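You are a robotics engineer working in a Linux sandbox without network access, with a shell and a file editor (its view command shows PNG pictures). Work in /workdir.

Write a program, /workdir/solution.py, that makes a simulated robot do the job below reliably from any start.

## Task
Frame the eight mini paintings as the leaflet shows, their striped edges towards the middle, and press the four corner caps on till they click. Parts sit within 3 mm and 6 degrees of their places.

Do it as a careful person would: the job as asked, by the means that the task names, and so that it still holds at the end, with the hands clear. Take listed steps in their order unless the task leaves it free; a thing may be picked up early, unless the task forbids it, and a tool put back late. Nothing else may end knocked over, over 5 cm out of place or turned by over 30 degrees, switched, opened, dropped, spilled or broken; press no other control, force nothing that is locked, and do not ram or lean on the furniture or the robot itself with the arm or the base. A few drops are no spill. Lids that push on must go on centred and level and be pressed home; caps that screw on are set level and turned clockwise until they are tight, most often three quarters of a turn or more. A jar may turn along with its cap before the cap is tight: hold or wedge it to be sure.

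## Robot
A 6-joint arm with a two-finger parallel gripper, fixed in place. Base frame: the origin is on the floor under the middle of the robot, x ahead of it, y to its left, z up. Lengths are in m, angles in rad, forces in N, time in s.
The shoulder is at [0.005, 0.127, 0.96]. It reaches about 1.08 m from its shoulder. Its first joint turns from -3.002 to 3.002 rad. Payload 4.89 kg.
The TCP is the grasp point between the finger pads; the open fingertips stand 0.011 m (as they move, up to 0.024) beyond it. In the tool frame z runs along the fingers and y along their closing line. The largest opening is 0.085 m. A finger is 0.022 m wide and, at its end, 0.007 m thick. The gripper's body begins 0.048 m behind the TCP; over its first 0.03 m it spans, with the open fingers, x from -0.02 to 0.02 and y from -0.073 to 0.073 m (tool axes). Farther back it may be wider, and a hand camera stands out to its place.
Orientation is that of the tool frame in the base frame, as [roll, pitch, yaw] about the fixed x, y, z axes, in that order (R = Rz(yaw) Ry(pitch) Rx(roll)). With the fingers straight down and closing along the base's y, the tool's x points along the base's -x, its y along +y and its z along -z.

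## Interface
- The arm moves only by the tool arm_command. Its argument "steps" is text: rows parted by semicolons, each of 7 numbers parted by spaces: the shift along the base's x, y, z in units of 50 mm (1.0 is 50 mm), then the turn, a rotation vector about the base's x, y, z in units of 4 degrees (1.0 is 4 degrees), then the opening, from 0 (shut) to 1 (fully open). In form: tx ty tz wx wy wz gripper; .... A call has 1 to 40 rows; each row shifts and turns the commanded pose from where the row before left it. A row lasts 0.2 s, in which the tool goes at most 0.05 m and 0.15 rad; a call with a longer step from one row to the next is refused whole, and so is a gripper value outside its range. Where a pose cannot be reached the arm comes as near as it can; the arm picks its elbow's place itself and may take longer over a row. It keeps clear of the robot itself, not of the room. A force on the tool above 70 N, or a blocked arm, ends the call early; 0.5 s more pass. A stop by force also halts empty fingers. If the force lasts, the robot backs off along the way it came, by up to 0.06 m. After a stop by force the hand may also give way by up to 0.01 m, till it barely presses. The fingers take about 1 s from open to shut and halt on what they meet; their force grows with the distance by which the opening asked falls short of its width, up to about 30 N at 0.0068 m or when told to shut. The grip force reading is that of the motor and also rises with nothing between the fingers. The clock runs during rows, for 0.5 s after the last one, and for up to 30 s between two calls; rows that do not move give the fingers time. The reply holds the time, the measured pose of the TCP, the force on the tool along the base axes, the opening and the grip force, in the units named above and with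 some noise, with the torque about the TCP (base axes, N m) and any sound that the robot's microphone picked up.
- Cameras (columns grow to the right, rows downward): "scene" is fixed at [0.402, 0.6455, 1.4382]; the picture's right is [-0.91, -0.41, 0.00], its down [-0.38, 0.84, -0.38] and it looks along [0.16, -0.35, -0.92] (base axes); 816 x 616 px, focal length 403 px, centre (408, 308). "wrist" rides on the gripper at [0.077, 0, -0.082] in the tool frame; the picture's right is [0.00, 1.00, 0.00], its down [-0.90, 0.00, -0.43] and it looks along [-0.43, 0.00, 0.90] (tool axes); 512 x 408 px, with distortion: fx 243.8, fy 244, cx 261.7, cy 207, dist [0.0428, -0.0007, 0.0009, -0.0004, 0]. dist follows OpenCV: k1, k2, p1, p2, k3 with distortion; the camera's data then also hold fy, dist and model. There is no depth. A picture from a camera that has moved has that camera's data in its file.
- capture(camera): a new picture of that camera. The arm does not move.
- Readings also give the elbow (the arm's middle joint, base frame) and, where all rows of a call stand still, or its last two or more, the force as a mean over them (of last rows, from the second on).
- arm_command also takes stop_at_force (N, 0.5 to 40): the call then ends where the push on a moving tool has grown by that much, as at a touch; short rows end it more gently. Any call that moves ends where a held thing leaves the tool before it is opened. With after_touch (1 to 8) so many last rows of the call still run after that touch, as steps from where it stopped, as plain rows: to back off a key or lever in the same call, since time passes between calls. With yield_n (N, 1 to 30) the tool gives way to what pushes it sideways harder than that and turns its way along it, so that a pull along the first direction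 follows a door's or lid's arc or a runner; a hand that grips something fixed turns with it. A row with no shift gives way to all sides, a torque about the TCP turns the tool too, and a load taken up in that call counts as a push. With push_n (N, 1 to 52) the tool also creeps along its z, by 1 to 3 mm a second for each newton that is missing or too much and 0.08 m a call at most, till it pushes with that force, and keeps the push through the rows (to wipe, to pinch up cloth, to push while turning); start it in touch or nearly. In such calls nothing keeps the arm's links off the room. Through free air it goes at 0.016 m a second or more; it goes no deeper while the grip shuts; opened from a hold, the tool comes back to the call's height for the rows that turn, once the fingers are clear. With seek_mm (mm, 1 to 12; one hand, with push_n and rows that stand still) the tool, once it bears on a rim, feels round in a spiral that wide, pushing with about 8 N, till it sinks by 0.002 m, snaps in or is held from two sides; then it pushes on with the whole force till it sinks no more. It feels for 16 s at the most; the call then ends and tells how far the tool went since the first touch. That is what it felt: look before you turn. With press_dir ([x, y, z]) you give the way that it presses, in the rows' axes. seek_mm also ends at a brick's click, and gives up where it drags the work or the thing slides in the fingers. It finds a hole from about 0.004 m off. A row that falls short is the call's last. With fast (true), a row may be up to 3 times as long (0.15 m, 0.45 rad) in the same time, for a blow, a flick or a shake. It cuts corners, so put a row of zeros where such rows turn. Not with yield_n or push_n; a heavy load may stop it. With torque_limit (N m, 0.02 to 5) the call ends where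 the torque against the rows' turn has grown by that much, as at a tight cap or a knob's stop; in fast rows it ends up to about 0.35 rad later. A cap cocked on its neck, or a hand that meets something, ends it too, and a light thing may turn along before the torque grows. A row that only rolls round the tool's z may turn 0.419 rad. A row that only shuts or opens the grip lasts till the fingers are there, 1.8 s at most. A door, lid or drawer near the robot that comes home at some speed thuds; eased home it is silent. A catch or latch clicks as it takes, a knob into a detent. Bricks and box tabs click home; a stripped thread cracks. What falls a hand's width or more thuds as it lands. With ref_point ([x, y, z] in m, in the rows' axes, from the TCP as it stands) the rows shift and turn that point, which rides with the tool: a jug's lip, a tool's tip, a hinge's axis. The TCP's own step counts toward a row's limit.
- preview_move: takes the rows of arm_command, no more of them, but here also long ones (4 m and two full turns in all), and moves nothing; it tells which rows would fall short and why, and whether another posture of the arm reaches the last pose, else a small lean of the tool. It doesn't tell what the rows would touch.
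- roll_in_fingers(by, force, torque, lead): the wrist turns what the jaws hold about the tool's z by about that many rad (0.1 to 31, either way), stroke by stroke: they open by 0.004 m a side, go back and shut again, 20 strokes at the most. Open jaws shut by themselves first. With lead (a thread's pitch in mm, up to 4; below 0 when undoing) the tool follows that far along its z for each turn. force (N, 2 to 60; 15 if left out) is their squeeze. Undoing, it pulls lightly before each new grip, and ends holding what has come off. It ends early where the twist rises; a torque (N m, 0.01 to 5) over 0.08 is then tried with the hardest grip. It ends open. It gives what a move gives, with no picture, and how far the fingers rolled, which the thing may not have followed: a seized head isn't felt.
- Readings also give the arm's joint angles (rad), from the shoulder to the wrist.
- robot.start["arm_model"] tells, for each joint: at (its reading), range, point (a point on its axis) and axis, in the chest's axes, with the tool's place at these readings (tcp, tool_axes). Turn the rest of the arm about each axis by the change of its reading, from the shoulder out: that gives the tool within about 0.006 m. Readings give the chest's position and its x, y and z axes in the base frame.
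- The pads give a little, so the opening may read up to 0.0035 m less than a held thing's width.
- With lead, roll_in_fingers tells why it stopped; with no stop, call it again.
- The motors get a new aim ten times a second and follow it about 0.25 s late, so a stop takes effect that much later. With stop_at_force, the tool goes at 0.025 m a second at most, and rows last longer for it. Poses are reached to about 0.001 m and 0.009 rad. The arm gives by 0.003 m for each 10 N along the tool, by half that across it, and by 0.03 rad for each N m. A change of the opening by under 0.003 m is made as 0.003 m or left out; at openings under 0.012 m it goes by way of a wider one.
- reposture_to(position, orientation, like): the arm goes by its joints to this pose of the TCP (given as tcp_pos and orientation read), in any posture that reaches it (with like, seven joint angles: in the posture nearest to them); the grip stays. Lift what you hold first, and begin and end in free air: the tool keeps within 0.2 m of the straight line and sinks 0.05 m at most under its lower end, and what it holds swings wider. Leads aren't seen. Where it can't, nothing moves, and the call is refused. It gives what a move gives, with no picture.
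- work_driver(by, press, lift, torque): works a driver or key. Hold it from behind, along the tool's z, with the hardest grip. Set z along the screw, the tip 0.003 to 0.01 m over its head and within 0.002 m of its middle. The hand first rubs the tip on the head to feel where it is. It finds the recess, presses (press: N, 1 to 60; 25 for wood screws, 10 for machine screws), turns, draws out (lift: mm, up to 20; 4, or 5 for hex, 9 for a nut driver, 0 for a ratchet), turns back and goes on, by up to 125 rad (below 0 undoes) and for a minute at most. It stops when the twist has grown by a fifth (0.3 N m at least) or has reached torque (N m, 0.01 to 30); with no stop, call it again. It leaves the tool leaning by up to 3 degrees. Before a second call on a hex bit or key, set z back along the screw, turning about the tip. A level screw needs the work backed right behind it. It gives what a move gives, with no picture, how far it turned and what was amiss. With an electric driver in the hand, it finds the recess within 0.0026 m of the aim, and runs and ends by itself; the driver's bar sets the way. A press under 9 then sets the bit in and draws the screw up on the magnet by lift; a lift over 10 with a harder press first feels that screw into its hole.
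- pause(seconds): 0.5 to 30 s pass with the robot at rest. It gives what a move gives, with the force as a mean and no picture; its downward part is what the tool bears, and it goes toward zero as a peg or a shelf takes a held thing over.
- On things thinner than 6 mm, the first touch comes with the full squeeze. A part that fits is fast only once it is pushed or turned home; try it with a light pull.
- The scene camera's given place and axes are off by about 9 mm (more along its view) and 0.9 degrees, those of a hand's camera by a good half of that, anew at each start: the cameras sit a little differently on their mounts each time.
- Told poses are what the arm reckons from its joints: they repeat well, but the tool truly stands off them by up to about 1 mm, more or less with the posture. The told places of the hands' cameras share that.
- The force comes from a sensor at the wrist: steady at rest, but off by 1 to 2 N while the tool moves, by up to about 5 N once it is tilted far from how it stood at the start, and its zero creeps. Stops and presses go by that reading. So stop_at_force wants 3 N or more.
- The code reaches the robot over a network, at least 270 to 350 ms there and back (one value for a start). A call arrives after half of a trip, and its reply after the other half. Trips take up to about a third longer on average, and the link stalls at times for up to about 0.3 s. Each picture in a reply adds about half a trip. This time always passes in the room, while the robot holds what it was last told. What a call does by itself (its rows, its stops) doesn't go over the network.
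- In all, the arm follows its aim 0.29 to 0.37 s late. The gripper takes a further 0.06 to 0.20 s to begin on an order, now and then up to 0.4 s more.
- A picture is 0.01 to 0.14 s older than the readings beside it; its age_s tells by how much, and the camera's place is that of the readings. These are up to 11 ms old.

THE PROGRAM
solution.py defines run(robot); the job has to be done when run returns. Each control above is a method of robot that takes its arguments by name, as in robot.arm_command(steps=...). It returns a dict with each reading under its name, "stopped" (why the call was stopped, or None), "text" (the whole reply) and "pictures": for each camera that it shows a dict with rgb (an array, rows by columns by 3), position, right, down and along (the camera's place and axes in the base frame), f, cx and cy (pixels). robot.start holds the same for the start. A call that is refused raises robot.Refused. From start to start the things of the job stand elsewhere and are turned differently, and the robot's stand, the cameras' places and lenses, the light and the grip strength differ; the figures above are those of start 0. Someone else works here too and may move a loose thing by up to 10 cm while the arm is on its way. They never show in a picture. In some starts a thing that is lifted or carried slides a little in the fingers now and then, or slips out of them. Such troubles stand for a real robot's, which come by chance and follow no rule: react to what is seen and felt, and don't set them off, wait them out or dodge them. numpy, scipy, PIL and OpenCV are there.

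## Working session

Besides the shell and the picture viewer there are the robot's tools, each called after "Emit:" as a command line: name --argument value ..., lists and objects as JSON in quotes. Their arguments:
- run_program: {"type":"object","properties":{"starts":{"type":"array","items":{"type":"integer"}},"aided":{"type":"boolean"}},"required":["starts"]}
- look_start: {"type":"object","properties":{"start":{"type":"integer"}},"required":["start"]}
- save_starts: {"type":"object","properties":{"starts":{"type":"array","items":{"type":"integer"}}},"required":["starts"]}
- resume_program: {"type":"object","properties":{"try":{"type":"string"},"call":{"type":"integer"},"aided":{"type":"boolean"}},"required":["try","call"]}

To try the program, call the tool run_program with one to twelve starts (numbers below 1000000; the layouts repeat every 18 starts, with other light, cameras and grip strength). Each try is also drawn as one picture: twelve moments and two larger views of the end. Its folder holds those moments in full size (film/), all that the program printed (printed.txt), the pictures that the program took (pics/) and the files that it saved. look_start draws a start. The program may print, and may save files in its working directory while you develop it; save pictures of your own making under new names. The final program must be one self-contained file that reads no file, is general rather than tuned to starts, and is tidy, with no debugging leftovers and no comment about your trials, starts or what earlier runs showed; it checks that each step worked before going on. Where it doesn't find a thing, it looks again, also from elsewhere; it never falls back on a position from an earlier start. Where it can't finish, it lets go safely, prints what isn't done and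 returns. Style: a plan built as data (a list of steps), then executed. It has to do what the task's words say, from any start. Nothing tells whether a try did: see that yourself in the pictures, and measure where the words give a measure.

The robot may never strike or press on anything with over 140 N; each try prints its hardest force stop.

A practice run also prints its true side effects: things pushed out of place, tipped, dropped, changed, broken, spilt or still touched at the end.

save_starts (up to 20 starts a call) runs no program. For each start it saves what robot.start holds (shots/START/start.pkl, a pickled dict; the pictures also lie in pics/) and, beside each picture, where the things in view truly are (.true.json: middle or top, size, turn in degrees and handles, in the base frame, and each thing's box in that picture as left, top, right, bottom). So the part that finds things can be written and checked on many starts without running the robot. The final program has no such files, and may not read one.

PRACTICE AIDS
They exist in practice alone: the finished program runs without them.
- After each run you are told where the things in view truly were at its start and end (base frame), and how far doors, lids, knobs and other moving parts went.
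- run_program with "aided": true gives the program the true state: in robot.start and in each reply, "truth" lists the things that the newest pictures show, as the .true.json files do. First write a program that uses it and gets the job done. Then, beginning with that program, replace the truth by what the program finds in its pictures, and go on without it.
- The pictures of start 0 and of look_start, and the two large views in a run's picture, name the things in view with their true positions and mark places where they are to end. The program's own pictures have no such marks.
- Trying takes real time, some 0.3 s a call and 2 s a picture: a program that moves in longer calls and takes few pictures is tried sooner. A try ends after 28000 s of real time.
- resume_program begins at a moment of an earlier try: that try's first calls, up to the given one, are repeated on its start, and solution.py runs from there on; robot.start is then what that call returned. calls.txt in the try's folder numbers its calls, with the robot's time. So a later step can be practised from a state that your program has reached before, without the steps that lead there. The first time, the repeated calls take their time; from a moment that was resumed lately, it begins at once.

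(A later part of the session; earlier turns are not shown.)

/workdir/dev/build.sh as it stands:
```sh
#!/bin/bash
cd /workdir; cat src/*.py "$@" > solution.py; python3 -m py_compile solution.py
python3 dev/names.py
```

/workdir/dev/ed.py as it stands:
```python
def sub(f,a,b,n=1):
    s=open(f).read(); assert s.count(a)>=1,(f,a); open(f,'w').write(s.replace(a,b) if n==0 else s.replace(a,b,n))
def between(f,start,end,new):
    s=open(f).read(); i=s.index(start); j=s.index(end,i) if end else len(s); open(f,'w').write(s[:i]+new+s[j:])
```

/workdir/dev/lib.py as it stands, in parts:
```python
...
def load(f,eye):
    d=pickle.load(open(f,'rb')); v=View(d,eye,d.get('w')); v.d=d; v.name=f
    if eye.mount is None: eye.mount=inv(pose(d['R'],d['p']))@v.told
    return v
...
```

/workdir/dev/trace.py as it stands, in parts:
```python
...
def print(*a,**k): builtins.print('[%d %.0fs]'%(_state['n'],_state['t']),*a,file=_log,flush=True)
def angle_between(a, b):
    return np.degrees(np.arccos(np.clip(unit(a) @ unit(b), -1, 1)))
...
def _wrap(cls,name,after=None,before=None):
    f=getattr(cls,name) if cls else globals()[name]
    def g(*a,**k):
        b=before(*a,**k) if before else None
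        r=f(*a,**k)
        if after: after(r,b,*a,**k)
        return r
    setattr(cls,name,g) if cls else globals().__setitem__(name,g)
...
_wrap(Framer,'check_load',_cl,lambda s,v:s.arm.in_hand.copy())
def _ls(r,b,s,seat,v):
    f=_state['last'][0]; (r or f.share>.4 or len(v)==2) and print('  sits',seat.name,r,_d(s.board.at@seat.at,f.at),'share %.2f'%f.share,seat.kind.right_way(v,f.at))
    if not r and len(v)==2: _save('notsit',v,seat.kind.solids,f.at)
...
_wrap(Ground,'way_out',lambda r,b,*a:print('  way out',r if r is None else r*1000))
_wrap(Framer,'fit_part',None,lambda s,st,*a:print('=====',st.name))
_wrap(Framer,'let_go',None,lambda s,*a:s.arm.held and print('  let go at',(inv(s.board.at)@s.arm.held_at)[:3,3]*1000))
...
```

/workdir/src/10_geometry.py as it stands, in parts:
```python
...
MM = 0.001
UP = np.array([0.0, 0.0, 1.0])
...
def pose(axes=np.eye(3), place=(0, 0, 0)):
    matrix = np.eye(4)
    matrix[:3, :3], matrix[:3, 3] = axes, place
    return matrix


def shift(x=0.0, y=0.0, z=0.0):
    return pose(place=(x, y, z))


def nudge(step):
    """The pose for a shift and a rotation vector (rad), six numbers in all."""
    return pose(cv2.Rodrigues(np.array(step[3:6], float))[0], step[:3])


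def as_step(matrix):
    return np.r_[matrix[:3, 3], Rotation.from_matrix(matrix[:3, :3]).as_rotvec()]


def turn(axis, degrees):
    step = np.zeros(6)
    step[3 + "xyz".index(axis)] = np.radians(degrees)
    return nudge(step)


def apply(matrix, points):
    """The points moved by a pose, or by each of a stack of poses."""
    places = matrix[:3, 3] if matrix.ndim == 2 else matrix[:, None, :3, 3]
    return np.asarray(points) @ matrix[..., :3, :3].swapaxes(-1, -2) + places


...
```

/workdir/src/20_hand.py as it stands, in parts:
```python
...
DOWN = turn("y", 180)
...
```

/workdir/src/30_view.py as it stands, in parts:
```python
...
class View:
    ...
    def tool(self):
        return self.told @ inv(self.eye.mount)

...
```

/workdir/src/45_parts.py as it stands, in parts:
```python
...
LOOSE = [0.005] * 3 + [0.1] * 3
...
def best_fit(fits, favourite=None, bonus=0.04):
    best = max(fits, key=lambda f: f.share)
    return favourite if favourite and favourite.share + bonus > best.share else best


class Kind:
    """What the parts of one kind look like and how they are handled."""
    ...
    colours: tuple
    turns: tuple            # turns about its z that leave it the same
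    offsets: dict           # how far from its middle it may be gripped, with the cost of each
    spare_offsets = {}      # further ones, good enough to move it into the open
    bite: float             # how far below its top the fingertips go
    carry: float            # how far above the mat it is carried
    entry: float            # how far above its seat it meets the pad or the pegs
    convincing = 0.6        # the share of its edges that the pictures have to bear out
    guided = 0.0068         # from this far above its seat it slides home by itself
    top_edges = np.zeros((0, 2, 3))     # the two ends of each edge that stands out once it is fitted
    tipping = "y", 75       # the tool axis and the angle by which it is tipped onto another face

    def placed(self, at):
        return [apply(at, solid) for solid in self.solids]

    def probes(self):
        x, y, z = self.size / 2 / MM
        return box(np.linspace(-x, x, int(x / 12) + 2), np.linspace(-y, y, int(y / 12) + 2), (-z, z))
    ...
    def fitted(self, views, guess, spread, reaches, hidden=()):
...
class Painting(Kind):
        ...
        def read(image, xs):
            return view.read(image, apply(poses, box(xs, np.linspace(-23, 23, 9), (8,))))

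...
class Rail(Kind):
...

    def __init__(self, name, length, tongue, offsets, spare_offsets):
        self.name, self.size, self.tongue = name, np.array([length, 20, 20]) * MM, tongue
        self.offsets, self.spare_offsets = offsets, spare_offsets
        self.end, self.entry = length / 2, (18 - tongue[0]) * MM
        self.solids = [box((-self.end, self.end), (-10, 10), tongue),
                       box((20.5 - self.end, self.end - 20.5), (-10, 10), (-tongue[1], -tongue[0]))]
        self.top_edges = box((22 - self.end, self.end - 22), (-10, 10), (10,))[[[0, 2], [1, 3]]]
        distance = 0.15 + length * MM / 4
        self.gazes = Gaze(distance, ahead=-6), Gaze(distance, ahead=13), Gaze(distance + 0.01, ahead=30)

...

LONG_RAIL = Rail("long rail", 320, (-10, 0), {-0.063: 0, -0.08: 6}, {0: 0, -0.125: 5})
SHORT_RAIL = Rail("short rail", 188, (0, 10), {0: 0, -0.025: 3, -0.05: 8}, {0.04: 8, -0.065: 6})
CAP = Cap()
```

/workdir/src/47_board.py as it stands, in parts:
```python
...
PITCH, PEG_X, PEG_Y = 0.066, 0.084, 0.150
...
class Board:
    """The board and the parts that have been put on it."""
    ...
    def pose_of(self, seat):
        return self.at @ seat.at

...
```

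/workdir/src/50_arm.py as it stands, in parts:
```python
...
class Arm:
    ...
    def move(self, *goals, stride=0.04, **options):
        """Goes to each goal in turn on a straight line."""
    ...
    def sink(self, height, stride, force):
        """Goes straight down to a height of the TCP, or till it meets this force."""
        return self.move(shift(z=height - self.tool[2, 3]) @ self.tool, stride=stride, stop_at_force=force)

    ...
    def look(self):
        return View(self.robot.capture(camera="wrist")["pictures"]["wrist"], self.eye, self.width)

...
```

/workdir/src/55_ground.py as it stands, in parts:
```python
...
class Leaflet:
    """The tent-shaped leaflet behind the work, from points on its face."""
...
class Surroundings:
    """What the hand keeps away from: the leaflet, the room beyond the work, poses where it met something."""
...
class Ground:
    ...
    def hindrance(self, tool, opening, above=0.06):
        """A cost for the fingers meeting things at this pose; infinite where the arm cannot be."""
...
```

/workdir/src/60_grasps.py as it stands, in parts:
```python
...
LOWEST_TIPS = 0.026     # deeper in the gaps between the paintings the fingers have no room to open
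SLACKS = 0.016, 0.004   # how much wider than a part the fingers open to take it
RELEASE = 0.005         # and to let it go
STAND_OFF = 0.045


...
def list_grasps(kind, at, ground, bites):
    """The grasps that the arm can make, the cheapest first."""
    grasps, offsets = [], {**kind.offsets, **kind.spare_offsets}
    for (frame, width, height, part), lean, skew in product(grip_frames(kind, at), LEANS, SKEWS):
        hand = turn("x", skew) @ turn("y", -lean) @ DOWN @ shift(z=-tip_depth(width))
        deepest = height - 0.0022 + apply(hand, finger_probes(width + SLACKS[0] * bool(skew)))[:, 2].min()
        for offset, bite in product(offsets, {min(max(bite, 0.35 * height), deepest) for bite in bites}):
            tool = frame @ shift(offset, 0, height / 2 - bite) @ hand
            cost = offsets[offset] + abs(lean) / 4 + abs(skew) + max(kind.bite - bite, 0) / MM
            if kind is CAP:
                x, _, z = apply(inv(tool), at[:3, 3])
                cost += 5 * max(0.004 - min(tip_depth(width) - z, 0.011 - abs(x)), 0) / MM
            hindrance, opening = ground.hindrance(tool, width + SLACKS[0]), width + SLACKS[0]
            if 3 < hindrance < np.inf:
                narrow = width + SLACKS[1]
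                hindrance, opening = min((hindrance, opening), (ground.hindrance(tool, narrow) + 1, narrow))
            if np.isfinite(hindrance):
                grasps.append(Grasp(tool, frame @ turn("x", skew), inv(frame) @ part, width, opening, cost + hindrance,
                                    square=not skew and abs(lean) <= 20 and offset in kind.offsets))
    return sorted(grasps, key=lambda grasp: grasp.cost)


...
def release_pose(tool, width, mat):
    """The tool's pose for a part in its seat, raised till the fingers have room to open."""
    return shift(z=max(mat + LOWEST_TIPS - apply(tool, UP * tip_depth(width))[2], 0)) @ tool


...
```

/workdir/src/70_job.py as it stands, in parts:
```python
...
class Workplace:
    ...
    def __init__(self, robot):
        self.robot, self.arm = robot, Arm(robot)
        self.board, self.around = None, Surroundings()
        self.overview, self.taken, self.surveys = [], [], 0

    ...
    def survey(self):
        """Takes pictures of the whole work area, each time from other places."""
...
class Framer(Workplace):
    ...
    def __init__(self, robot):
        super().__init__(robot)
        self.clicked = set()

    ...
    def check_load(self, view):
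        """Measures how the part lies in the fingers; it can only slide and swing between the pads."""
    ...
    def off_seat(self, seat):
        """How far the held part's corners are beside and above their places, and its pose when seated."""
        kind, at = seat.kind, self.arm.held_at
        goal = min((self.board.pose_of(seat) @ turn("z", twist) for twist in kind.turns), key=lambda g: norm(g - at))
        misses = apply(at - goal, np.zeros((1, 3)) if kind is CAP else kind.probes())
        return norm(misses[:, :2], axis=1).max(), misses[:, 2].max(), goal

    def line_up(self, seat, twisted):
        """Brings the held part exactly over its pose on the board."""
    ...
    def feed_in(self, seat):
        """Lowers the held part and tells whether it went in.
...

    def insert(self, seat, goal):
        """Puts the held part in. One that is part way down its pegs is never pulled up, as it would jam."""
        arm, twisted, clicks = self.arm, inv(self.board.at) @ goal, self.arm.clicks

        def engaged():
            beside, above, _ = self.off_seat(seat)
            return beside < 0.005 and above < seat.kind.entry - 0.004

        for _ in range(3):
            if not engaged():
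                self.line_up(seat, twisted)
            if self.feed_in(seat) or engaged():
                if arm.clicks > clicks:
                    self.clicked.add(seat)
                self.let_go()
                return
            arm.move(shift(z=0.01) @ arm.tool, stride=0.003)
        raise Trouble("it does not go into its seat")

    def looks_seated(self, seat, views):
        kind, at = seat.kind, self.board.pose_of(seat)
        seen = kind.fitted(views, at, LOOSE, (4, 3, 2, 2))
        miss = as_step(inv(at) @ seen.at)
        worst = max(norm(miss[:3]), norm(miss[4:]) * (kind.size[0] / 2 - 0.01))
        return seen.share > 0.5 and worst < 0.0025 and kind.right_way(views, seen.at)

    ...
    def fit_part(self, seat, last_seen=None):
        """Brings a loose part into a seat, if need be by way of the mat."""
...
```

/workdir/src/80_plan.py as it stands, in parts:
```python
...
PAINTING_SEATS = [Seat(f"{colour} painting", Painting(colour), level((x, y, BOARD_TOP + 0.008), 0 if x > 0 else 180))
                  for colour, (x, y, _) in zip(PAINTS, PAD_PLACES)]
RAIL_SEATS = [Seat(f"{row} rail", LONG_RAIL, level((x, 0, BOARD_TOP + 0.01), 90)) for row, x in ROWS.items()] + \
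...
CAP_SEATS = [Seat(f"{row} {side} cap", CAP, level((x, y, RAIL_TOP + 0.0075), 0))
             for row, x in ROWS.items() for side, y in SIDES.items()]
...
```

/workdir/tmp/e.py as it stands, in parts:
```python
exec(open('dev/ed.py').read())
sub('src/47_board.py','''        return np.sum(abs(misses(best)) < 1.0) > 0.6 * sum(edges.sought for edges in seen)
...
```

```bash
cd /workdir && cp -r src tmp/src_v3 && python3 - <<'EOF'
exec(open('dev/ed.py').read())
p='src/45_parts.py'; j='src/70_job.py'
sub(p,'''    guided = 0.0068         # from this far above its seat it slides home by itself
''','''    guided = 0.0068         # from this far above its seat the pad or the pegs guide it
    caught_poses = ()       # how it may hang in its seat and yet look much as if it sat
''')
sub(p,'''    def __init__(self, name, length, tongue, offsets, spare_offsets):''','''    def __init__(self, name, length, tongue, guided, offsets, spare_offsets):''')
sub(p,'''        self.end, self.entry = length / 2, (18 - tongue[0]) * MM
''','''        self.end, self.entry, self.guided = length / 2, (18 - tongue[0]) * MM, guided
        self.caught_poses = [nudge([0, 0, 0.005, 0, side * 10 / (length - 20), 0]) for side in (1, -1)]
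''')
sub(p,'320, (-10, 0), {','320, (-10, 0), Kind.guided, {')
sub(p,'188, (0, 10), {','188, (0, 10), 0.0125, {')
sub(j,'''    def insert(self, seat, goal):''','''    def ease_between(self, seat):
        """Gets the held short rail down between the long ones.

        Where one end lands on a long rail's edge, the rail swings in the fingers. It is then brought
        nearly level, drawn towards its lower end and lowered again.
        """
        arm, goal = self.arm, self.off_seat(seat)[2]
        for _ in range(8):
            for _ in range(3):
                arm.run([], rests=3, push_n=6, yield_n=1)
                if (arm.held_at - goal)[2, 3] < 0.0025:
                    arm.move(release_pose(arm.tool, arm.width, self.board.at[2, 3]), stride=0.002)
                    return
            view, spread = arm.look(), [0.001] * 3 + [0.005] * 3
            seen = best_fit(SHORT_RAIL.fitted([view], goal @ caught, spread, (3, 2, 2))
                            for caught in SHORT_RAIL.caught_poses)
            slope = np.degrees(as_step(inv(goal) @ seen.at)[4])
            high_end, along = apply(seen.at, (-np.sign(slope) * PEG_X, 0, 0)), np.sign(slope) * goal[:3, 0]
            hinge = pose(goal[:3, :3], high_end)
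            levelled = shift(z=0.001) @ hinge @ turn("y", np.sign(slope) - slope) @ inv(hinge) @ arm.tool
            print('   slope %.1f'%slope,'share %.2f'%seen.share,[round(SHORT_RAIL.fitted([view], goal @ caught, spread, (3, 2, 2)).share,2) for caught in SHORT_RAIL.caught_poses],'above %.1f'%((arm.held_at - goal)[2, 3]*1000))
            arm.move(levelled, shift(*0.002 * along) @ levelled, stride=0.001)
            arm.sink(arm.tool[2, 3] - 0.005, stride=0.0016, force=4.5)

    def insert(self, seat, goal):''')
sub(j,'''            if self.feed_in(seat) or engaged():
''','''            if self.feed_in(seat) or engaged():
                if seat.kind is SHORT_RAIL:
                    self.ease_between(seat)
''')
sub(j,'''        seen = kind.fitted(views, at, LOOSE, (4, 3, 2, 2))
''','''        fits = [kind.fitted(views, at @ guess, LOOSE, (4, 3, 2, 2)) for guess in (np.eye(4), *kind.caught_poses)]
        seen = best_fit(fits, fits[0], 0.08)
''')
EOF
cat > dev/restore.py <<'EOF'

def _restore(s,folder,call):
    f=open('/workdir/runs/'+folder+'/states.pkl','rb'); st=None
    while True:
        try: x=pickle.load(f)
        except EOFError: break
        if x[0]<=call: st=x
    n,e,B,names,mid,leaf=st
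    vars(s.arm.eye).update(e); s.board=Board(B); s.board.filled=[x for x in PAINTING_SEATS+RAIL_SEATS+CAP_SEATS if x.name in names]
    L=Leaflet.__new__(Leaflet); vars(L).update(leaf); s.around=Surroundings(mid,L)
_run2=run
def run(robot):
    try: _run2(robot)
    except SystemExit: pass
EOF
cat > dev/railbench.py <<'EOF'

def _feel(s):
    _restore(s,*FROM)
    arm=s.arm; arm.held,arm.opening=SHORT_RAIL,0.0; arm.in_hand=shift(z=0.018)@DOWN
    seat=min(RAIL_SEATS[2:],key=lambda q:norm((s.board.pose_of(q)-arm.tool)[:2,3]))
    s.check_load(arm.look())
    for k,off in enumerate((0,-1,1,-1,1,-1,1,-0.7,0.7,0)):
        if k:
            s.line_up(seat,inv(s.board.at)@s.off_seat(seat)[2]); t0=arm.tool
            arm.move(shift(off*0.003,0,0.004)@t0,shift(off*MM)@t0,rests=1)
        n=_state['n']; s.feed_in(seat); s.ease_between(seat)
        arm.run([],rests=4,push_n=8,yield_n=1)
        print('TRIAL',off,'calls',_state['n']-n,'z %.4f'%arm.tool[2,3],'tooltilt %.1f'%angle_between(arm.tool[:3,2],-UP))
        arm.move(shift(z=0.025)@arm.tool,stride=0.003,stop_at_force=7)
    raise SystemExit
def build_plan(): return [('d',_feel,())]
EOF
echo "FROM=('026_start55',376)" > tmp/from.py; dev/build.sh dev/trace.py dev/restore.py tmp/from.py dev/railbench.py
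```

```text
unused ['extra']
```

Emit:
resume_program --try "026_start55" --call 376

```text
start 55: the program ran to its end; ended at 1012 s after 156 calls; force stops 0; side effects: mo short1 is still touched; picture: runs/035_start55/film.png
truly, at the start (base frame, m): backing board middle [0.63, 0.165, 0.772], turned -90.0 degrees; mini painting middle [0.563, -0.067, 0.757], turned -76.0 degrees; mini painting middle [0.648, 0.566, 0.757], turned 145.0 degrees; mini painting middle [0.514, 0.38, 0.756], turned 42.0 degrees; mini painting middle [0.669, -0.248, 0.756], turned -66.0 degrees; mini painting middle [0.638, -0.066, 0.757], turned -178.0 degrees; mini painting middle [0.545, 0.532, 0.757], turned -105.0 degrees; mini painting middle [0.515, -0.217, 0.756], turned 31.0 degrees; mini painting middle [0.606, 0.421, 0.757], turned 67.0 degrees; long frame rail middle [0.767, 0.165, 0.759], turned -90.0 degrees; short frame rail middle [0.81, 0.46, 0.759], turned -90.0 degrees; long frame rail middle [0.819, 0.165, 0.759], turned -90.0 degrees; short frame rail middle [0.87, -0.238, 0.753], turned -123.0 degrees; corner cap middle [0.692, 0.449, 0.756], turned 123.0 degrees; corner cap middle [0.757, 0.418, 0.756], turned -90.0 degrees; corner cap middle [0.786, -0.026, 0.756], turned 49.0 degrees
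truly, at the end (base frame, m): backing board middle [0.631, 0.165, 0.772], turned -90.0 degrees; mini painting middle [0.663, 0.264, 0.775], turned -90.0 degrees; mini painting middle [0.664, 0.197, 0.775], turned -90.0 degrees; mini painting middle [0.664, 0.132, 0.775], turned -90.0 degrees; mini painting middle [0.665, 0.067, 0.775], turned -90.0 degrees; mini painting middle [0.597, 0.263, 0.775], turned -90.0 degrees; mini painting middle [0.598, 0.198, 0.775], turned -90.0 degrees; mini painting middle [0.598, 0.131, 0.775], turned -91.0 degrees; mini painting middle [0.599, 0.066, 0.775], turned -90.0 degrees; long frame rail middle [0.715, 0.165, 0.777], turned -90.0 degrees; short frame rail middle [0.63, 0.315, 0.782], turned -180.0 degrees; long frame rail middle [0.547, 0.164, 0.777], turned -90.0 degrees; short frame rail middle [0.632, 0.014, 0.799], turned 0.0 degrees; corner cap middle [0.692, 0.449, 0.756], turned 123.0 degrees; corner cap middle [0.757, 0.418, 0.756], turned -90.0 degrees; corner cap middle [0.786, -0.026, 0.756], turned 49.0 degrees
```

```bash
cd /workdir && d=$(ls -d runs/035*); echo $d; grep -vE "  board|settled" $d/log.txt | cut -c1-135 | sed 's/w 0.0.*//; s/toolx.*//; s/np.float64//g'
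```

```text
runs/035_start55
[2 0s]   in hand [ 0.62  0.16 -0.32] [0.   0.17 0.07] share 0.92 prior 0.65 
[3 758s]   fed True calls 1 [0.52 4.88]
[4 760s]     {'push_n': 6, 'yield_n': 1} [0.6307, 0.0149, 0.7949] F [-1.4, 0.1, 8.0] T [0.09, 0.24, 0.06] 
[6 764s]     {'push_n': 8, 'yield_n': 1} [0.6306, 0.0146, 0.7949] F [0.6, 1.7, 5.4] T [0.08, 0.0, 0.03] 
[6 764s] TRIAL 0 calls 4 z 0.7949 tooltilt 0.4
[7 766s]     {'stop_at_force': 7} [0.6293, 0.015, 0.8164] F [-0.3, -0.7, -1.0] T [0.09, -0.03, 0.0] 
[9 768s]   in hand [-0.03  0.1  -0.1 ] [-0.01  0.29  0.16] share 0.78 prior 0.70 
[11 771s]   in hand [ 0.21 -0.24 -0.24] [-0.03  0.1  -0.06] share 0.83 prior 0.64 
[15 779s]     {'stop_at_force': 4.5} [0.6291, 0.0152, 0.8124] F [-0.5, -0.6, -0.6] T [0.1, -0.06, 0.01] 
[16 779s]   in hand [-0.4   0.1  -1.48] [-0.01  1.45 -0.11] share 0.72 prior 0.55 
[17 781s]     {'push_n': 6, 'yield_n': 1} [0.6294, 0.0152, 0.8084] F [0.4, -0.8, 2.9] T [0.13, 0.2, 0.02] 
[18 783s]     {'push_n': 6, 'yield_n': 1} [0.6294, 0.0152, 0.8063] F [1.2, -0.3, 3.7] T [0.07, 0.25, 0.03] 
[19 785s]     {'push_n': 6, 'yield_n': 1} [0.6295, 0.0152, 0.8055] F [1.2, -0.2, 4.4] T [0.05, 0.26, 0.04] 
[20 786s]     {'push_n': 6, 'yield_n': 1} [0.6295, 0.0152, 0.8055] F [0.4, -0.2, 6.1] T [0.07, 0.23, 0.01] 
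[21 788s]     {'push_n': 4} [0.6296, 0.0141, 0.8039] F [-0.9, 1.1, -0.9] T [0.12, 0.0, 0.17] 
[22 790s]     {'push_n': 6, 'yield_n': 1} [0.6293, 0.0146, 0.8015] F [-1.5, -0.2, 2.1] T [0.08, -0.3, 0.04] 
[22 790s]   fed True calls 8 [0.52 9.36]
[23 792s]     {'push_n': 6, 'yield_n': 1} [0.6291, 0.0144, 0.7994] F [-0.8, 0.3, 4.7] T [0.08, -0.17, 0.04] 
[24 793s]     {'push_n': 6, 'yield_n': 1} [0.6292, 0.0144, 0.7994] F [-1.5, 0.0, 5.5] T [0.1, -0.23, 0.04] 
[25 795s]     {'push_n': 6, 'yield_n': 1} [0.6293, 0.0144, 0.7994] F [-1.4, -0.1, 5.4] T [0.11, -0.26, 0.06] 
[26 795s]    slope 3.5 share 0.83 [(0.83), (0.31)] above 6.4
[29 802s]     {'push_n': 6, 'yield_n': 1} [0.6292, 0.0146, 0.7937] F [-2.3, 0.0, 5.6] T [0.09, -0.02, 0.0] 
[31 805s]     {'push_n': 8, 'yield_n': 1} [0.6295, 0.0144, 0.7936] F [-2.8, 0.2, 7.5] T [0.14, 0.15, 0.03] 
[31 805s] TRIAL -1 calls 17 z 0.7936 tooltilt 3.9
[32 808s]     {'stop_at_force': 7} [0.6298, 0.0147, 0.8156] F [-0.1, -0.7, -1.0] T [0.11, -0.02, 0.01] 
[34 810s]   in hand [0.32 0.05 0.67] [0.   2.06 0.13] share 0.80 prior 0.42 
[36 813s]   in hand [-0.33 -0.4  -0.16] [-0.03  0.01  0.03] share 0.83 prior 0.50 
[40 820s]     {'stop_at_force': 4.5} [0.6301, 0.0154, 0.8119] F [-1.2, -0.2, 0.1] T [0.04, -0.2, 0.01] 
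[41 820s]   in hand [0.22 0.24 0.2 ] [ 0.01 -0.95  0.03] share 0.90 prior 0.54 
[42 822s]     {'push_n': 6, 'yield_n': 1} [0.6301, 0.0154, 0.8117] F [-2.1, -0.2, 4.4] T [0.1, -0.27, 0.03] 
[43 824s]     {'push_n': 4} [0.6288, 0.0136, 0.8098] F [0.1, 2.1, 0.6] T [0.14, 0.03, -0.18] 
[44 826s]     {'push_n': 6, 'yield_n': 1} [0.6288, 0.0143, 0.8071] F [0.0, 0.4, -0.4] T [0.17, -0.01, -0.04] 
[45 828s]     {'push_n': 6, 'yield_n': 1} [0.6295, 0.0144, 0.7977] F [-0.3, -0.3, -0.9] T [0.14, -0.03, -0.01] 
[45 828s]   fed True calls 6 [1.05 4.87]
[46 830s]     {'push_n': 6, 'yield_n': 1} [0.6295, 0.0144, 0.7935] F [-4.4, 1.4, 9.8] T [0.18, 0.11, -0.02] 
[48 833s]     {'push_n': 8, 'yield_n': 1} [0.63, 0.0145, 0.7933] F [0.2, -1.9, 3.8] T [0.1, -0.28, -0.03] 
[48 833s] TRIAL 1 calls 9 z 0.7933 tooltilt 3.6
[49 836s]     {'stop_at_force': 7} [0.6293, 0.015, 0.8149] F [-0.2, -0.8, -1.3] T [0.1, -0.03, 0.0] 
[51 838s]   in hand [-0.02 -0.01 -0.24] [-0.01  0.47  0.09] share 0.78 prior 0.73 
[53 840s]   in hand [ 0.05 -0.21 -0.09] [-0.03  0.13 -0.06] share 0.83 prior 0.69 
[57 849s]     {'stop_at_force': 4.5} [0.6289, 0.0153, 0.8037] F [0.7, -0.5, -0.3] T [0.08, -0.01, 0.04] 
[58 849s]   in hand [-0.01  0.19 -0.02] [0.01 0.11 0.  ] share 0.88 prior 0.81 
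[58 849s]   fed True calls 2 [ 0.64 10.46]
[59 851s]     {'push_n': 6, 'yield_n': 1} [0.6289, 0.0148, 0.7961] F [0.4, -0.3, -0.7] T [0.06, 0.01, 0.02] 
[60 853s]     {'push_n': 6, 'yield_n': 1} [0.629, 0.0146, 0.7933] F [-1.8, 0.1, 7.6] T [0.07, 0.17, 0.03] 
[62 856s]     {'push_n': 8, 'yield_n': 1} [0.6296, 0.0153, 0.7931] F [-2.6, -0.1, 7.2] T [0.02, -0.12, -0.01] 
[62 856s] TRIAL -1 calls 6 z 0.7931 tooltilt 3.9
[63 859s]     {'stop_at_force': 7} [0.6295, 0.0151, 0.8152] F [-0.1, -0.1, -0.7] T [0.01, -0.02, -0.01] 
[65 861s]   in hand [ 0.42  0.85 -0.16] [ 0.03  0.13 -0.03] share 0.79 prior 0.24 
[67 863s]   in hand [-0.29 -0.59 -0.21] [-0.04  0.17  0.05] share 0.82 prior 0.40 
[71 872s]     {'stop_at_force': 4.5} [0.6298, 0.0151, 0.802] F [-0.2, -0.9, -0.6] T [0.1, -0.03, 0.02] 
[72 872s]   in hand [-0.17 -0.34  0.32] [-0.02 -0.35 -0.07] share 0.86 prior 0.65 
[72 872s]   fed True calls 2 [0.97 9.36]
[73 874s]     {'push_n': 6, 'yield_n': 1} [0.6301, 0.0153, 0.7945] F [-2.8, -1.2, -0.2] T [0.06, -0.04, 0.02] 
[75 878s]     {'push_n': 8, 'yield_n': 1} [0.6302, 0.015, 0.7931] F [-2.5, -0.2, 5.2] T [0.15, -0.18, 0.02] 
[75 878s] TRIAL 1 calls 5 z 0.7931 tooltilt 4.0
[76 880s]     {'stop_at_force': 7} [0.6299, 0.015, 0.8157] F [-0.4, -0.1, -0.9] T [0.03, -0.06, 0.01] 
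[78 882s]   in hand [-0.05 -0.11 -0.51] [-0.02  0.27  0.05] share 0.79 prior 0.73 
[80 885s]   in hand [-0.    0.22  0.19] [-0.    0.12  0.04] share 0.83 prior 0.70 
[84 892s]     {'stop_at_force': 4.5} [0.6286, 0.0147, 0.8091] F [-0.7, -0.4, -0.2] T [0.05, -0.18, 0.03] 
[85 892s]   in hand [ 0.04 -0.31  0.41] [-0.02  0.04 -0.06] share 0.91 prior 0.71 
[86 895s]     {'push_n': 6, 'yield_n': 1} [0.6293, 0.0144, 0.8032] F [-0.3, -0.3, -0.9] T [0.05, -0.05, 0.02] 
[86 895s]   fed True calls 3 [0.54 9.89]
[87 896s]     {'push_n': 6, 'yield_n': 1} [0.6298, 0.0145, 0.7942] F [-0.9, 1.6, 0.4] T [0.01, -0.07, -0.01] 
[89 900s]     {'push_n': 8, 'yield_n': 1} [0.6302, 0.0143, 0.793] F [-1.8, 0.3, 6.9] T [0.08, 0.17, 0.0] 
[89 900s] TRIAL -1 calls 6 z 0.7930 tooltilt 4.2
[90 903s]     {'stop_at_force': 7} [0.6303, 0.0143, 0.815] F [-0.1, -0.9, -0.9] T [0.13, 0.0, 0.01] 
[92 904s]   in hand [-0.04  0.42 -0.46] [0.   0.12 0.04] share 0.79 prior 0.57 
[94 907s]   in hand [ 0.13 -0.08 -0.22] [-0.02 -0.01 -0.  ] share 0.82 prior 0.74 
[99 916s]     {'stop_at_force': 4.5} [0.6305, 0.0146, 0.8083] F [0.0, -0.7, -0.1] T [0.1, 0.0, 0.02] 
[100 916s]   in hand [0.21 0.08 0.33] [-0.   -0.07 -0.01] share 0.90 prior 0.79 
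[101 919s]     {'push_n': 6, 'yield_n': 1} [0.6305, 0.0145, 0.8024] F [-0.6, 0.2, -0.3] T [0.0, -0.05, 0.04] 
[101 919s]   fed True calls 3 [0.71 9.39]
[102 920s]     {'push_n': 6, 'yield_n': 1} [0.6306, 0.0144, 0.7942] F [-3.1, -0.6, 0.7] T [0.05, 0.0, 0.01] 
[104 924s]     {'push_n': 8, 'yield_n': 1} [0.6307, 0.0147, 0.7928] F [-2.9, 0.4, 8.6] T [0.07, 0.06, 0.04] 
[104 924s] TRIAL 1 calls 6 z 0.7928 tooltilt 4.3
[105 927s]     {'stop_at_force': 7} [0.6308, 0.0147, 0.8141] F [-0.7, -0.3, -1.1] T [0.03, -0.09, 0.01] 
[107 928s]   in hand [-0.   -0.04 -0.19] [-0.02  0.11 -0.05] share 0.79 prior 0.75 
[109 931s]   in hand [-0.35  0.23 -0.1 ] [-0.01  0.08 -0.03] share 0.81 prior 0.65 
[115 942s]     {'stop_at_force': 4.5} [0.6297, 0.0143, 0.8086] F [0.2, 0.0, -1.1] T [0.0, 0.03, 0.01] 
[116 942s]   in hand [-0.01 -0.32  0.39] [-0.02 -0.12 -0.04] share 0.91 prior 0.73 
[117 944s]     {'push_n': 6, 'yield_n': 1} [0.63, 0.0144, 0.802] F [-0.2, -1.0, -0.9] T [0.17, -0.06, 0.06] 
[117 944s]   fed True calls 3 [0.61 9.11]
[118 946s]     {'push_n': 6, 'yield_n': 1} [0.63, 0.0145, 0.7933] F [-0.1, 0.1, -0.4] T [-0.03, 0.0, 0.01] 
[120 949s]     {'push_n': 8, 'yield_n': 1} [0.6309, 0.0142, 0.7926] F [-3.2, 0.5, 8.9] T [0.13, 0.07, 0.07] 
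[120 949s] TRIAL -0.7 calls 6 z 0.7926 tooltilt 4.4
[121 952s]     {'stop_at_force': 7} [0.6306, 0.0144, 0.8139] F [-0.4, -0.3, -1.6] T [0.04, -0.04, 0.02] 
[123 954s]   in hand [ 0.26  0.09 -0.15] [-0.01  0.24  0.  ] share 0.78 prior 0.64 
[125 956s]   in hand [-0.07 -0.05 -0.11] [-0.01 -0.03 -0.05] share 0.83 prior 0.78 
[131 968s]   fed True calls 1 [0.77 7.66]
[132 970s]     {'push_n': 6, 'yield_n': 1} [0.6297, 0.0149, 0.7977] F [-0.1, -0.7, 2.5] T [0.11, 0.11, 0.05] 
[133 971s]     {'push_n': 6, 'yield_n': 1} [0.6299, 0.0149, 0.7977] F [-0.3, -0.2, 4.1] T [0.09, 0.08, 0.0] 
[134 973s]     {'push_n': 6, 'yield_n': 1} [0.6299, 0.0149, 0.7976] F [-2.1, -0.3, 4.7] T [0.13, -0.1, 0.06] 
[135 973s]    slope 3.3 share 0.84 [(0.84), (0.27)] above 4.7
[137 978s]     {'stop_at_force': 4.5} [0.6298, 0.0149, 0.7951] F [-4.9, -0.4, 1.4] T [0.0, -0.05, 0.07] 
[138 980s]     {'push_n': 6, 'yield_n': 1} [0.63, 0.0146, 0.7934] F [-0.6, 0.3, 0.7] T [-0.04, -0.19, 0.0] 
[140 983s]     {'push_n': 8, 'yield_n': 1} [0.6301, 0.0147, 0.792] F [-2.6, -0.5, 6.2] T [0.19, -0.15, 0.03] 
[140 983s] TRIAL 0.7 calls 10 z 0.7920 tooltilt 7.4
[141 986s]     {'stop_at_force': 7} [0.6306, 0.0141, 0.8144] F [-0.4, -0.4, -1.8] T [0.06, -0.08, -0.01] 
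[143 988s]   in hand [-0.32 -0.17 -0.39] [-0.01  2.9   0.06] share 0.80 prior 0.29 
[145 991s]   in hand [ 0.02  0.33 -0.19] [ 0.01 -0.02  0.01] share 0.83 prior 0.63 
[152 1004s]   fed True calls 1 [0.53 7.53]
[153 1006s]     {'push_n': 6, 'yield_n': 1} [0.6301, 0.0143, 0.7921] F [-1.7, 0.1, 4.0] T [0.16, -0.03, 0.12] 
[155 1009s]     {'push_n': 8, 'yield_n': 1} [0.6304, 0.0144, 0.7919] F [-2.1, -0.3, 7.2] T [0.18, 0.01, 0.05] 
[155 1009s] TRIAL 0 calls 4 z 0.7919 tooltilt 7.2
[156 1012s]     {'stop_at_force': 7} [0.6301, 0.0145, 0.8142] F [-0.4, -0.9, -1.2] T [0.12, -0.03, 0.0] 
```

```bash
cd /workdir && python3 - <<'EOF'
exec(open('dev/ed.py').read())
p='src/45_parts.py'; j='src/70_job.py'; g='src/60_grasps.py'
between(j,'    def ease_between(self, seat):','    def insert(self, seat, goal):','''    def free_high_end(self, goal):
        """Brings a held short rail nearly level about its higher end and draws it towards the lower one."""
        arm, view = self.arm, self.arm.look()
        seen = best_fit(SHORT_RAIL.fitted([view], guess, [0.001] * 3 + [0.005] * 3, (3, 2, 2))
                        for guess in (arm.held_at, *goal @ SHORT_RAIL.caught_poses))
        arm.in_hand, slope = inv(arm.tool) @ seen.at, np.degrees(as_step(inv(goal) @ seen.at)[4])
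        hinge = seen.at @ shift(-np.sign(slope) * PEG_X)
        levelled = shift(z=0.001) @ hinge @ turn("y", np.clip(slope, -1, 1) - slope) @ inv(hinge) @ arm.tool
        arm.move(levelled, shift(*np.sign(slope) * 0.002 * goal[:3, 0]) @ levelled, stride=0.001)

    def ease_between(self, goal):
        """Gets the held short rail down between the long ones, on whose edges an end may land."""
        arm = self.arm
        for _ in range(6):
            for _ in range(3):
                arm.run([], rests=3, push_n=6, yield_n=1)
                if (arm.held_at - goal)[2, 3] < 0.0025:
                    arm.move(release_pose(arm.tool, arm.width, self.board.at[2, 3]), stride=0.002)
                    return
            self.free_high_end(goal)
            arm.sink(arm.tool[2, 3] - 0.005, stride=0.0016, force=4.5)

''')
sub(j,'self.ease_between(seat)','self.ease_between(self.off_seat(seat)[2])')
sub(g,'SLACKS = 0.016, 0.004   #','SLACKS = 0.013, 0.004   #')
sub(g,'''RELEASE = 0.005         # and to let it go
''','''RELEASE = 0.005         # and to let it go
LEEWAY = 0.003          # the room to spare that the wider of the two openings wants
''')
sub(g,'ground.hindrance(tool, width + SLACKS[0]), width','ground.hindrance(tool, width + SLACKS[0] + LEEWAY), width')
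sub('dev/trace.py',"_wrap(Framer,'fit_part',None","_wrap(Framer,'free_high_end',lambda r,b,s,g:print('  FREE high end; slope was %.1f'%np.degrees(as_step(inv(g)@b@s.arm.in_hand)[4])),lambda s,g:s.arm.tool.copy())\n_wrap(Framer,'fit_part',None")
sub('dev/trace.py',"""def _ls(r,b,s,seat,v):
    f=_state['last'][0];""","""_wrap(None,'best_fit',lambda r,*a:_state.update(best=r))
def _ls(r,b,s,seat,v):
    f=_state['best'];""")
sub('dev/railbench.py','s.ease_between(seat)','s.ease_between(s.off_seat(seat)[2])')
EOF
cat > dev/regrasp.py <<'EOF'

def _feel(s):
    _restore(s,*FROM[:2]); seat=RAIL_SEATS[FROM[2]]
    s.survey(); s.fit_part(seat,s.board.pose_of(seat))
def build_plan(): return [('d',_feel,())]
EOF
cat dev/sum.sh; echo "FROM=('026_start63',455,3)" > tmp/from.py; dev/build.sh dev/trace.py dev/restore.py tmp/from.py dev/regrasp.py
```

```text
#!/bin/bash
for d in "$@"; do echo "## $d"; grep -E "Trying|Stopped:|framed|Error|Traceback|calibrate False|leaflet None" $d/log.txt | cut -c1-150; done
unused ['extra', 'n']
```

Emit:
resume_program --try "026_start63" --call 455

```text
start 63: the program ran to its end; ended at 1077 s after 60 calls; force stops 0; side effects: none; picture: runs/036_start63/film.png
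truly, at the start (base frame, m): backing board middle [0.687, 0.322, 0.772], turned -90.0 degrees; mini painting middle [0.609, 0.106, 0.757], turned 32.0 degrees; mini painting middle [0.713, 0.602, 0.757], turned -159.0 degrees; mini painting middle [0.628, 0.567, 0.757], turned -90.0 degrees; mini painting middle [0.809, -0.078, 0.757], turned 72.0 degrees; mini painting middle [0.761, 0.115, 0.757], turned -90.0 degrees; mini painting middle [0.575, 0.66, 0.756], turned -164.0 degrees; mini painting middle [0.67, -0.092, 0.756], turned -78.0 degrees; mini painting middle [0.897, 0.625, 0.757], turned -172.0 degrees; long frame rail middle [0.813, 0.215, 0.759], turned 89.0 degrees; short frame rail middle [0.713, 0.729, 0.759], turned 10.0 degrees; long frame rail middle [0.876, 0.321, 0.759], turned -90.0 degrees; short frame rail middle [0.885, 0.054, 0.759], turned 92.0 degrees; corner cap middle [0.568, 0.564, 0.748], turned -62.0 degrees; corner cap middle [0.655, 0.681, 0.756], turned -98.0 degrees; corner cap middle [0.755, 0.031, 0.756], turned 57.0 degrees
truly, at the end (base frame, m): backing board middle [0.687, 0.322, 0.772], turned -90.0 degrees; mini painting middle [0.721, 0.421, 0.775], turned -92.0 degrees; mini painting middle [0.721, 0.354, 0.775], turned -91.0 degrees; mini painting middle [0.72, 0.288, 0.775], turned -91.0 degrees; mini painting middle [0.719, 0.222, 0.775], turned -91.0 degrees; mini painting middle [0.655, 0.421, 0.775], turned -91.0 degrees; mini painting middle [0.654, 0.356, 0.775], turned -90.0 degrees; mini painting middle [0.653, 0.289, 0.775], turned -90.0 degrees; mini painting middle [0.653, 0.223, 0.775], turned -91.0 degrees; long frame rail middle [0.603, 0.322, 0.777], turned 90.0 degrees; short frame rail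 middle [0.688, 0.472, 0.777], turned -1.0 degrees; long frame rail middle [0.771, 0.321, 0.777], turned -90.0 degrees; short frame rail middle [0.686, 0.172, 0.777], turned 180.0 degrees; corner cap middle [0.568, 0.564, 0.748], turned -62.0 degrees; corner cap middle [0.655, 0.681, 0.756], turned -98.0 degrees; corner cap middle [0.757, 0.032, 0.756], turned 56.0 degrees
```

```bash
cd /workdir && d=$(ls -d runs/036*); echo $d; grep -vE "  board|settled" $d/log.txt | cut -c1-135 | sed 's/w 0.0.*//; s/toolx.*//; s/np.float64//g'; echo "FROM=('026_start55',376,2)" > tmp/from.py; echo "FROM=('025_start52',343,2)" > tmp/from.py; dev/build.sh dev/trace.py dev/restore.py tmp/from.py dev/regrasp.py
```

```text
runs/036_start63
[1 0s] survey
[23 1000s] ===== right rail
[27 1010s]   sits right rail False [ 0.38 -0.46  5.44] mm [ 0.37 -3.36 -0.06] deg share 0.80 True
[31 1014s]   sits right rail False [ 0.41 -0.65  5.52] mm [ 1.15 -3.49 -0.07] deg share 0.86 True
[31 1014s]  examine short rail (0.6840 0.1718 0.7770 yaw -0.9 tilt 0.0)
[37 1022s]   measure short rail (0.6858 0.1714 0.7825 yaw -0.8 tilt 3.4) share 0.78 
[37 1022s]   move final True cost 0.0/0.1 lean 0 tcp [ 0.   -0.   18.02] slack 13 roll 4/4 tooltilt 3/0 goal (0.6852 0.1720 0.7770 yaw 
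[42 1040s]   picked; precheck 0.4 mm share 0.79 
[43 1041s]   fed True calls 1 [ 1.34 11.38]
[44 1043s]     {'push_n': 6, 'yield_n': 1} [0.6846, 0.1711, 0.8004] F [-0.9, -0.8, 6.2] T [0.01, 0.21, 0.03] 
[45 1045s]     {'push_n': 6, 'yield_n': 1} [0.6847, 0.1712, 0.8004] F [-1.5, -1.5, 5.3] T [0.07, -0.18, -0.01] 
[46 1047s]     {'push_n': 6, 'yield_n': 1} [0.6847, 0.1712, 0.8003] F [-0.1, -1.1, 6.6] T [0.04, 0.19, -0.05] 
[48 1050s]   FREE high end; slope was -3.4
[50 1054s]     {'push_n': 6, 'yield_n': 1} [0.6845, 0.1716, 0.7948] F [0.5, -1.7, 3.5] T [0.18, 0.21, 0.0] 
[51 1055s]   let go at [  -0.28 -150.34   30.42]
[58 1068s]   sits right rail True [0.47 0.04 0.7 ] mm [-0.11  0.1   0.08] deg share 0.71 True
[58 1068s] The paintings are framed and all four caps have clicked.
[60 1076s] cpu 10.379611359
unused ['extra', 'n']
```

Emit:
resume_program --try "025_start52" --call 343

```text
start 52: the program ran to its end; ended at 816 s after 65 calls; force stops 0; side effects: none; picture: runs/037_start52/film.png
truly, at the start (base frame, m): backing board middle [0.58, 0.265, 0.772], turned -90.0 degrees; mini painting middle [0.505, 0.049, 0.757], turned 120.0 degrees; mini painting middle [0.575, 0.682, 0.756], turned 39.0 degrees; mini painting middle [0.52, 0.537, 0.757], turned -27.0 degrees; mini painting middle [0.64, -0.152, 0.755], turned 13.0 degrees; mini painting middle [0.546, -0.101, 0.757], turned 45.0 degrees; mini painting middle [0.67, 0.623, 0.757], turned -46.0 degrees; mini painting middle [0.456, -0.051, 0.754], turned 175.0 degrees; mini painting middle [0.677, 0.501, 0.757], turned -2.0 degrees; long frame rail middle [0.717, 0.265, 0.759], turned -90.0 degrees; short frame rail middle [0.76, 0.56, 0.759], turned -90.0 degrees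; long frame rail middle [0.769, 0.265, 0.759], turned -90.0 degrees; short frame rail middle [0.791, -0.069, 0.759], turned 21.0 degrees; corner cap middle [0.461, 0.612, 0.747], turned -38.0 degrees; corner cap middle [0.508, 0.597, 0.756], turned -108.0 degrees; corner cap middle [0.669, -0.003, 0.756], turned -40.0 degrees
truly, at the end (base frame, m): backing board middle [0.58, 0.265, 0.772], turned -90.0 degrees; mini painting middle [0.613, 0.364, 0.775], turned -90.0 degrees; mini painting middle [0.612, 0.299, 0.775], turned -90.0 degrees; mini painting middle [0.613, 0.232, 0.775], turned -90.0 degrees; mini painting middle [0.613, 0.167, 0.775], turned -90.0 degrees; mini painting middle [0.546, 0.364, 0.775], turned -93.0 degrees; mini painting middle [0.546, 0.298, 0.775], turned -90.0 degrees; mini painting middle [0.547, 0.232, 0.775], turned -90.0 degrees; mini painting middle [0.547, 0.166, 0.775], turned -90.0 degrees; long frame rail middle [0.664, 0.265, 0.777], turned -90.0 degrees; short frame rail middle [0.579, 0.415, 0.777], turned -180.0 degrees; long frame rail middle [0.496, 0.265, 0.777], turned -90.0 degrees; short frame rail middle [0.791, -0.069, 0.759], turned 21.0 degrees; corner cap middle [0.461, 0.612, 0.747], turned -38.0 degrees; corner cap middle [0.508, 0.597, 0.756], turned -108.0 degrees; framing board middle [0.635, 0.265, 0.744], turned -90.0 degrees
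```

```bash
cd /workdir && d=$(ls -d runs/037*); echo $d; grep -vE "  board|settled" $d/log.txt | cut -c1-135 | sed 's/w 0.0.*//; s/toolx.*//; s/np.float64//g'
```

```text
runs/037_start52
[1 0s] survey
[21 718s] ===== left rail
[27 733s]   sits left rail False [0.28 0.87 5.28] mm [-0.11 -3.5  -0.1 ] deg share 0.77 True
[33 748s]   sits left rail False [0.2  0.81 5.2 ] mm [ 0.87 -3.41 -0.07] deg share 0.80 True
[33 748s]  examine short rail (0.5804 0.4155 0.7770 ya
[41 764s]   measure short rail (0.5804 0.4159 0.7823 yaw -0.1 tilt 3.5) share 0.79 
[41 764s]   move final True cost 0.3/0.6 lean 0 tcp [-0.    0.   18.02] slack 13 roll 28/27 tooltilt 3/0 goal (0.5800 0.4152 0.7770 yaw
[46 781s]   picked; precheck 0.5 mm share 0.80 
[47 782s]     {'stop_at_force': 4.5} [0.579, 0.4153, 0.8009] F [0.1, -0.3, -0.2] T [0.01, -0.01, -0.01] 
[48 782s]   in hand [ 0.19  0.06 -0.43] [-0.   -0.37  0.13] share 0.76 prior 0.56 
[48 782s]   fed True calls 2 [ 1.19 11.56]
[49 785s]     {'push_n': 6, 'yield_n': 1} [0.5791, 0.4153, 0.8009] F [-2.0, -0.9, 6.0] T [-0.08, -0.15, -0.07] 
[50 786s]     {'push_n': 6, 'yield_n': 1} [0.5791, 0.4152, 0.8008] F [0.3, 1.1, 6.4] T [-0.01, 0.25, -0.03] 
[51 788s]     {'push_n': 6, 'yield_n': 1} [0.579, 0.415, 0.8008] F [0.3, 0.5, 6.4] T [-0.06, 0.3, 0.07] 
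[53 791s]   FREE high end; slope was -3.6
[54 793s]     {'stop_at_force': 4.5} [0.5786, 0.4147, 0.7992] F [2.6, -0.5, -0.9] T [0.02, -0.07, -0.03] 
[55 795s]     {'push_n': 6, 'yield_n': 1} [0.5784, 0.4148, 0.7952] F [0.7, 0.1, 5.4] T [-0.12, 0.49, 0.03] 
[56 796s]   let go at [ -0.78 149.53  29.22]
[63 811s]   sits left rail True [ 0.29 -0.23 -0.14] mm [-0.4   0.11 -0.  ] deg share 0.71 True
[63 811s] The paintings are framed and all four caps have clicked.
[65 816s] cpu 13.296529542
```

```bash
cd /workdir && cat dev/build.sh && dev/build.sh && grep -n "print(" solution.py && wc solution.py && awk 'length>120' solution.py | wc -l && python3 -c "import ast;ast.parse(open('solution.py').read())" && free -m
```

```text
#!/bin/bash
cd /workdir; cat src/*.py "$@" > solution.py; python3 -m py_compile solution.py
python3 dev/names.py
1693:                print(f"Trying the {seat.name} again: {trouble}.")
1774:            print(f"Stopped: {reason}. Not done: {'; '.join(words for words, _, _ in plan[done:])}.")
1777:        print("The paintings are framed and all four caps have clicked.")
 1778 10562 86600 solution.py
0
               total        used        free      shared  buff/cache   available
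Mem:            3984         392        3501          13         323        3592
Swap:              0           0           0
```

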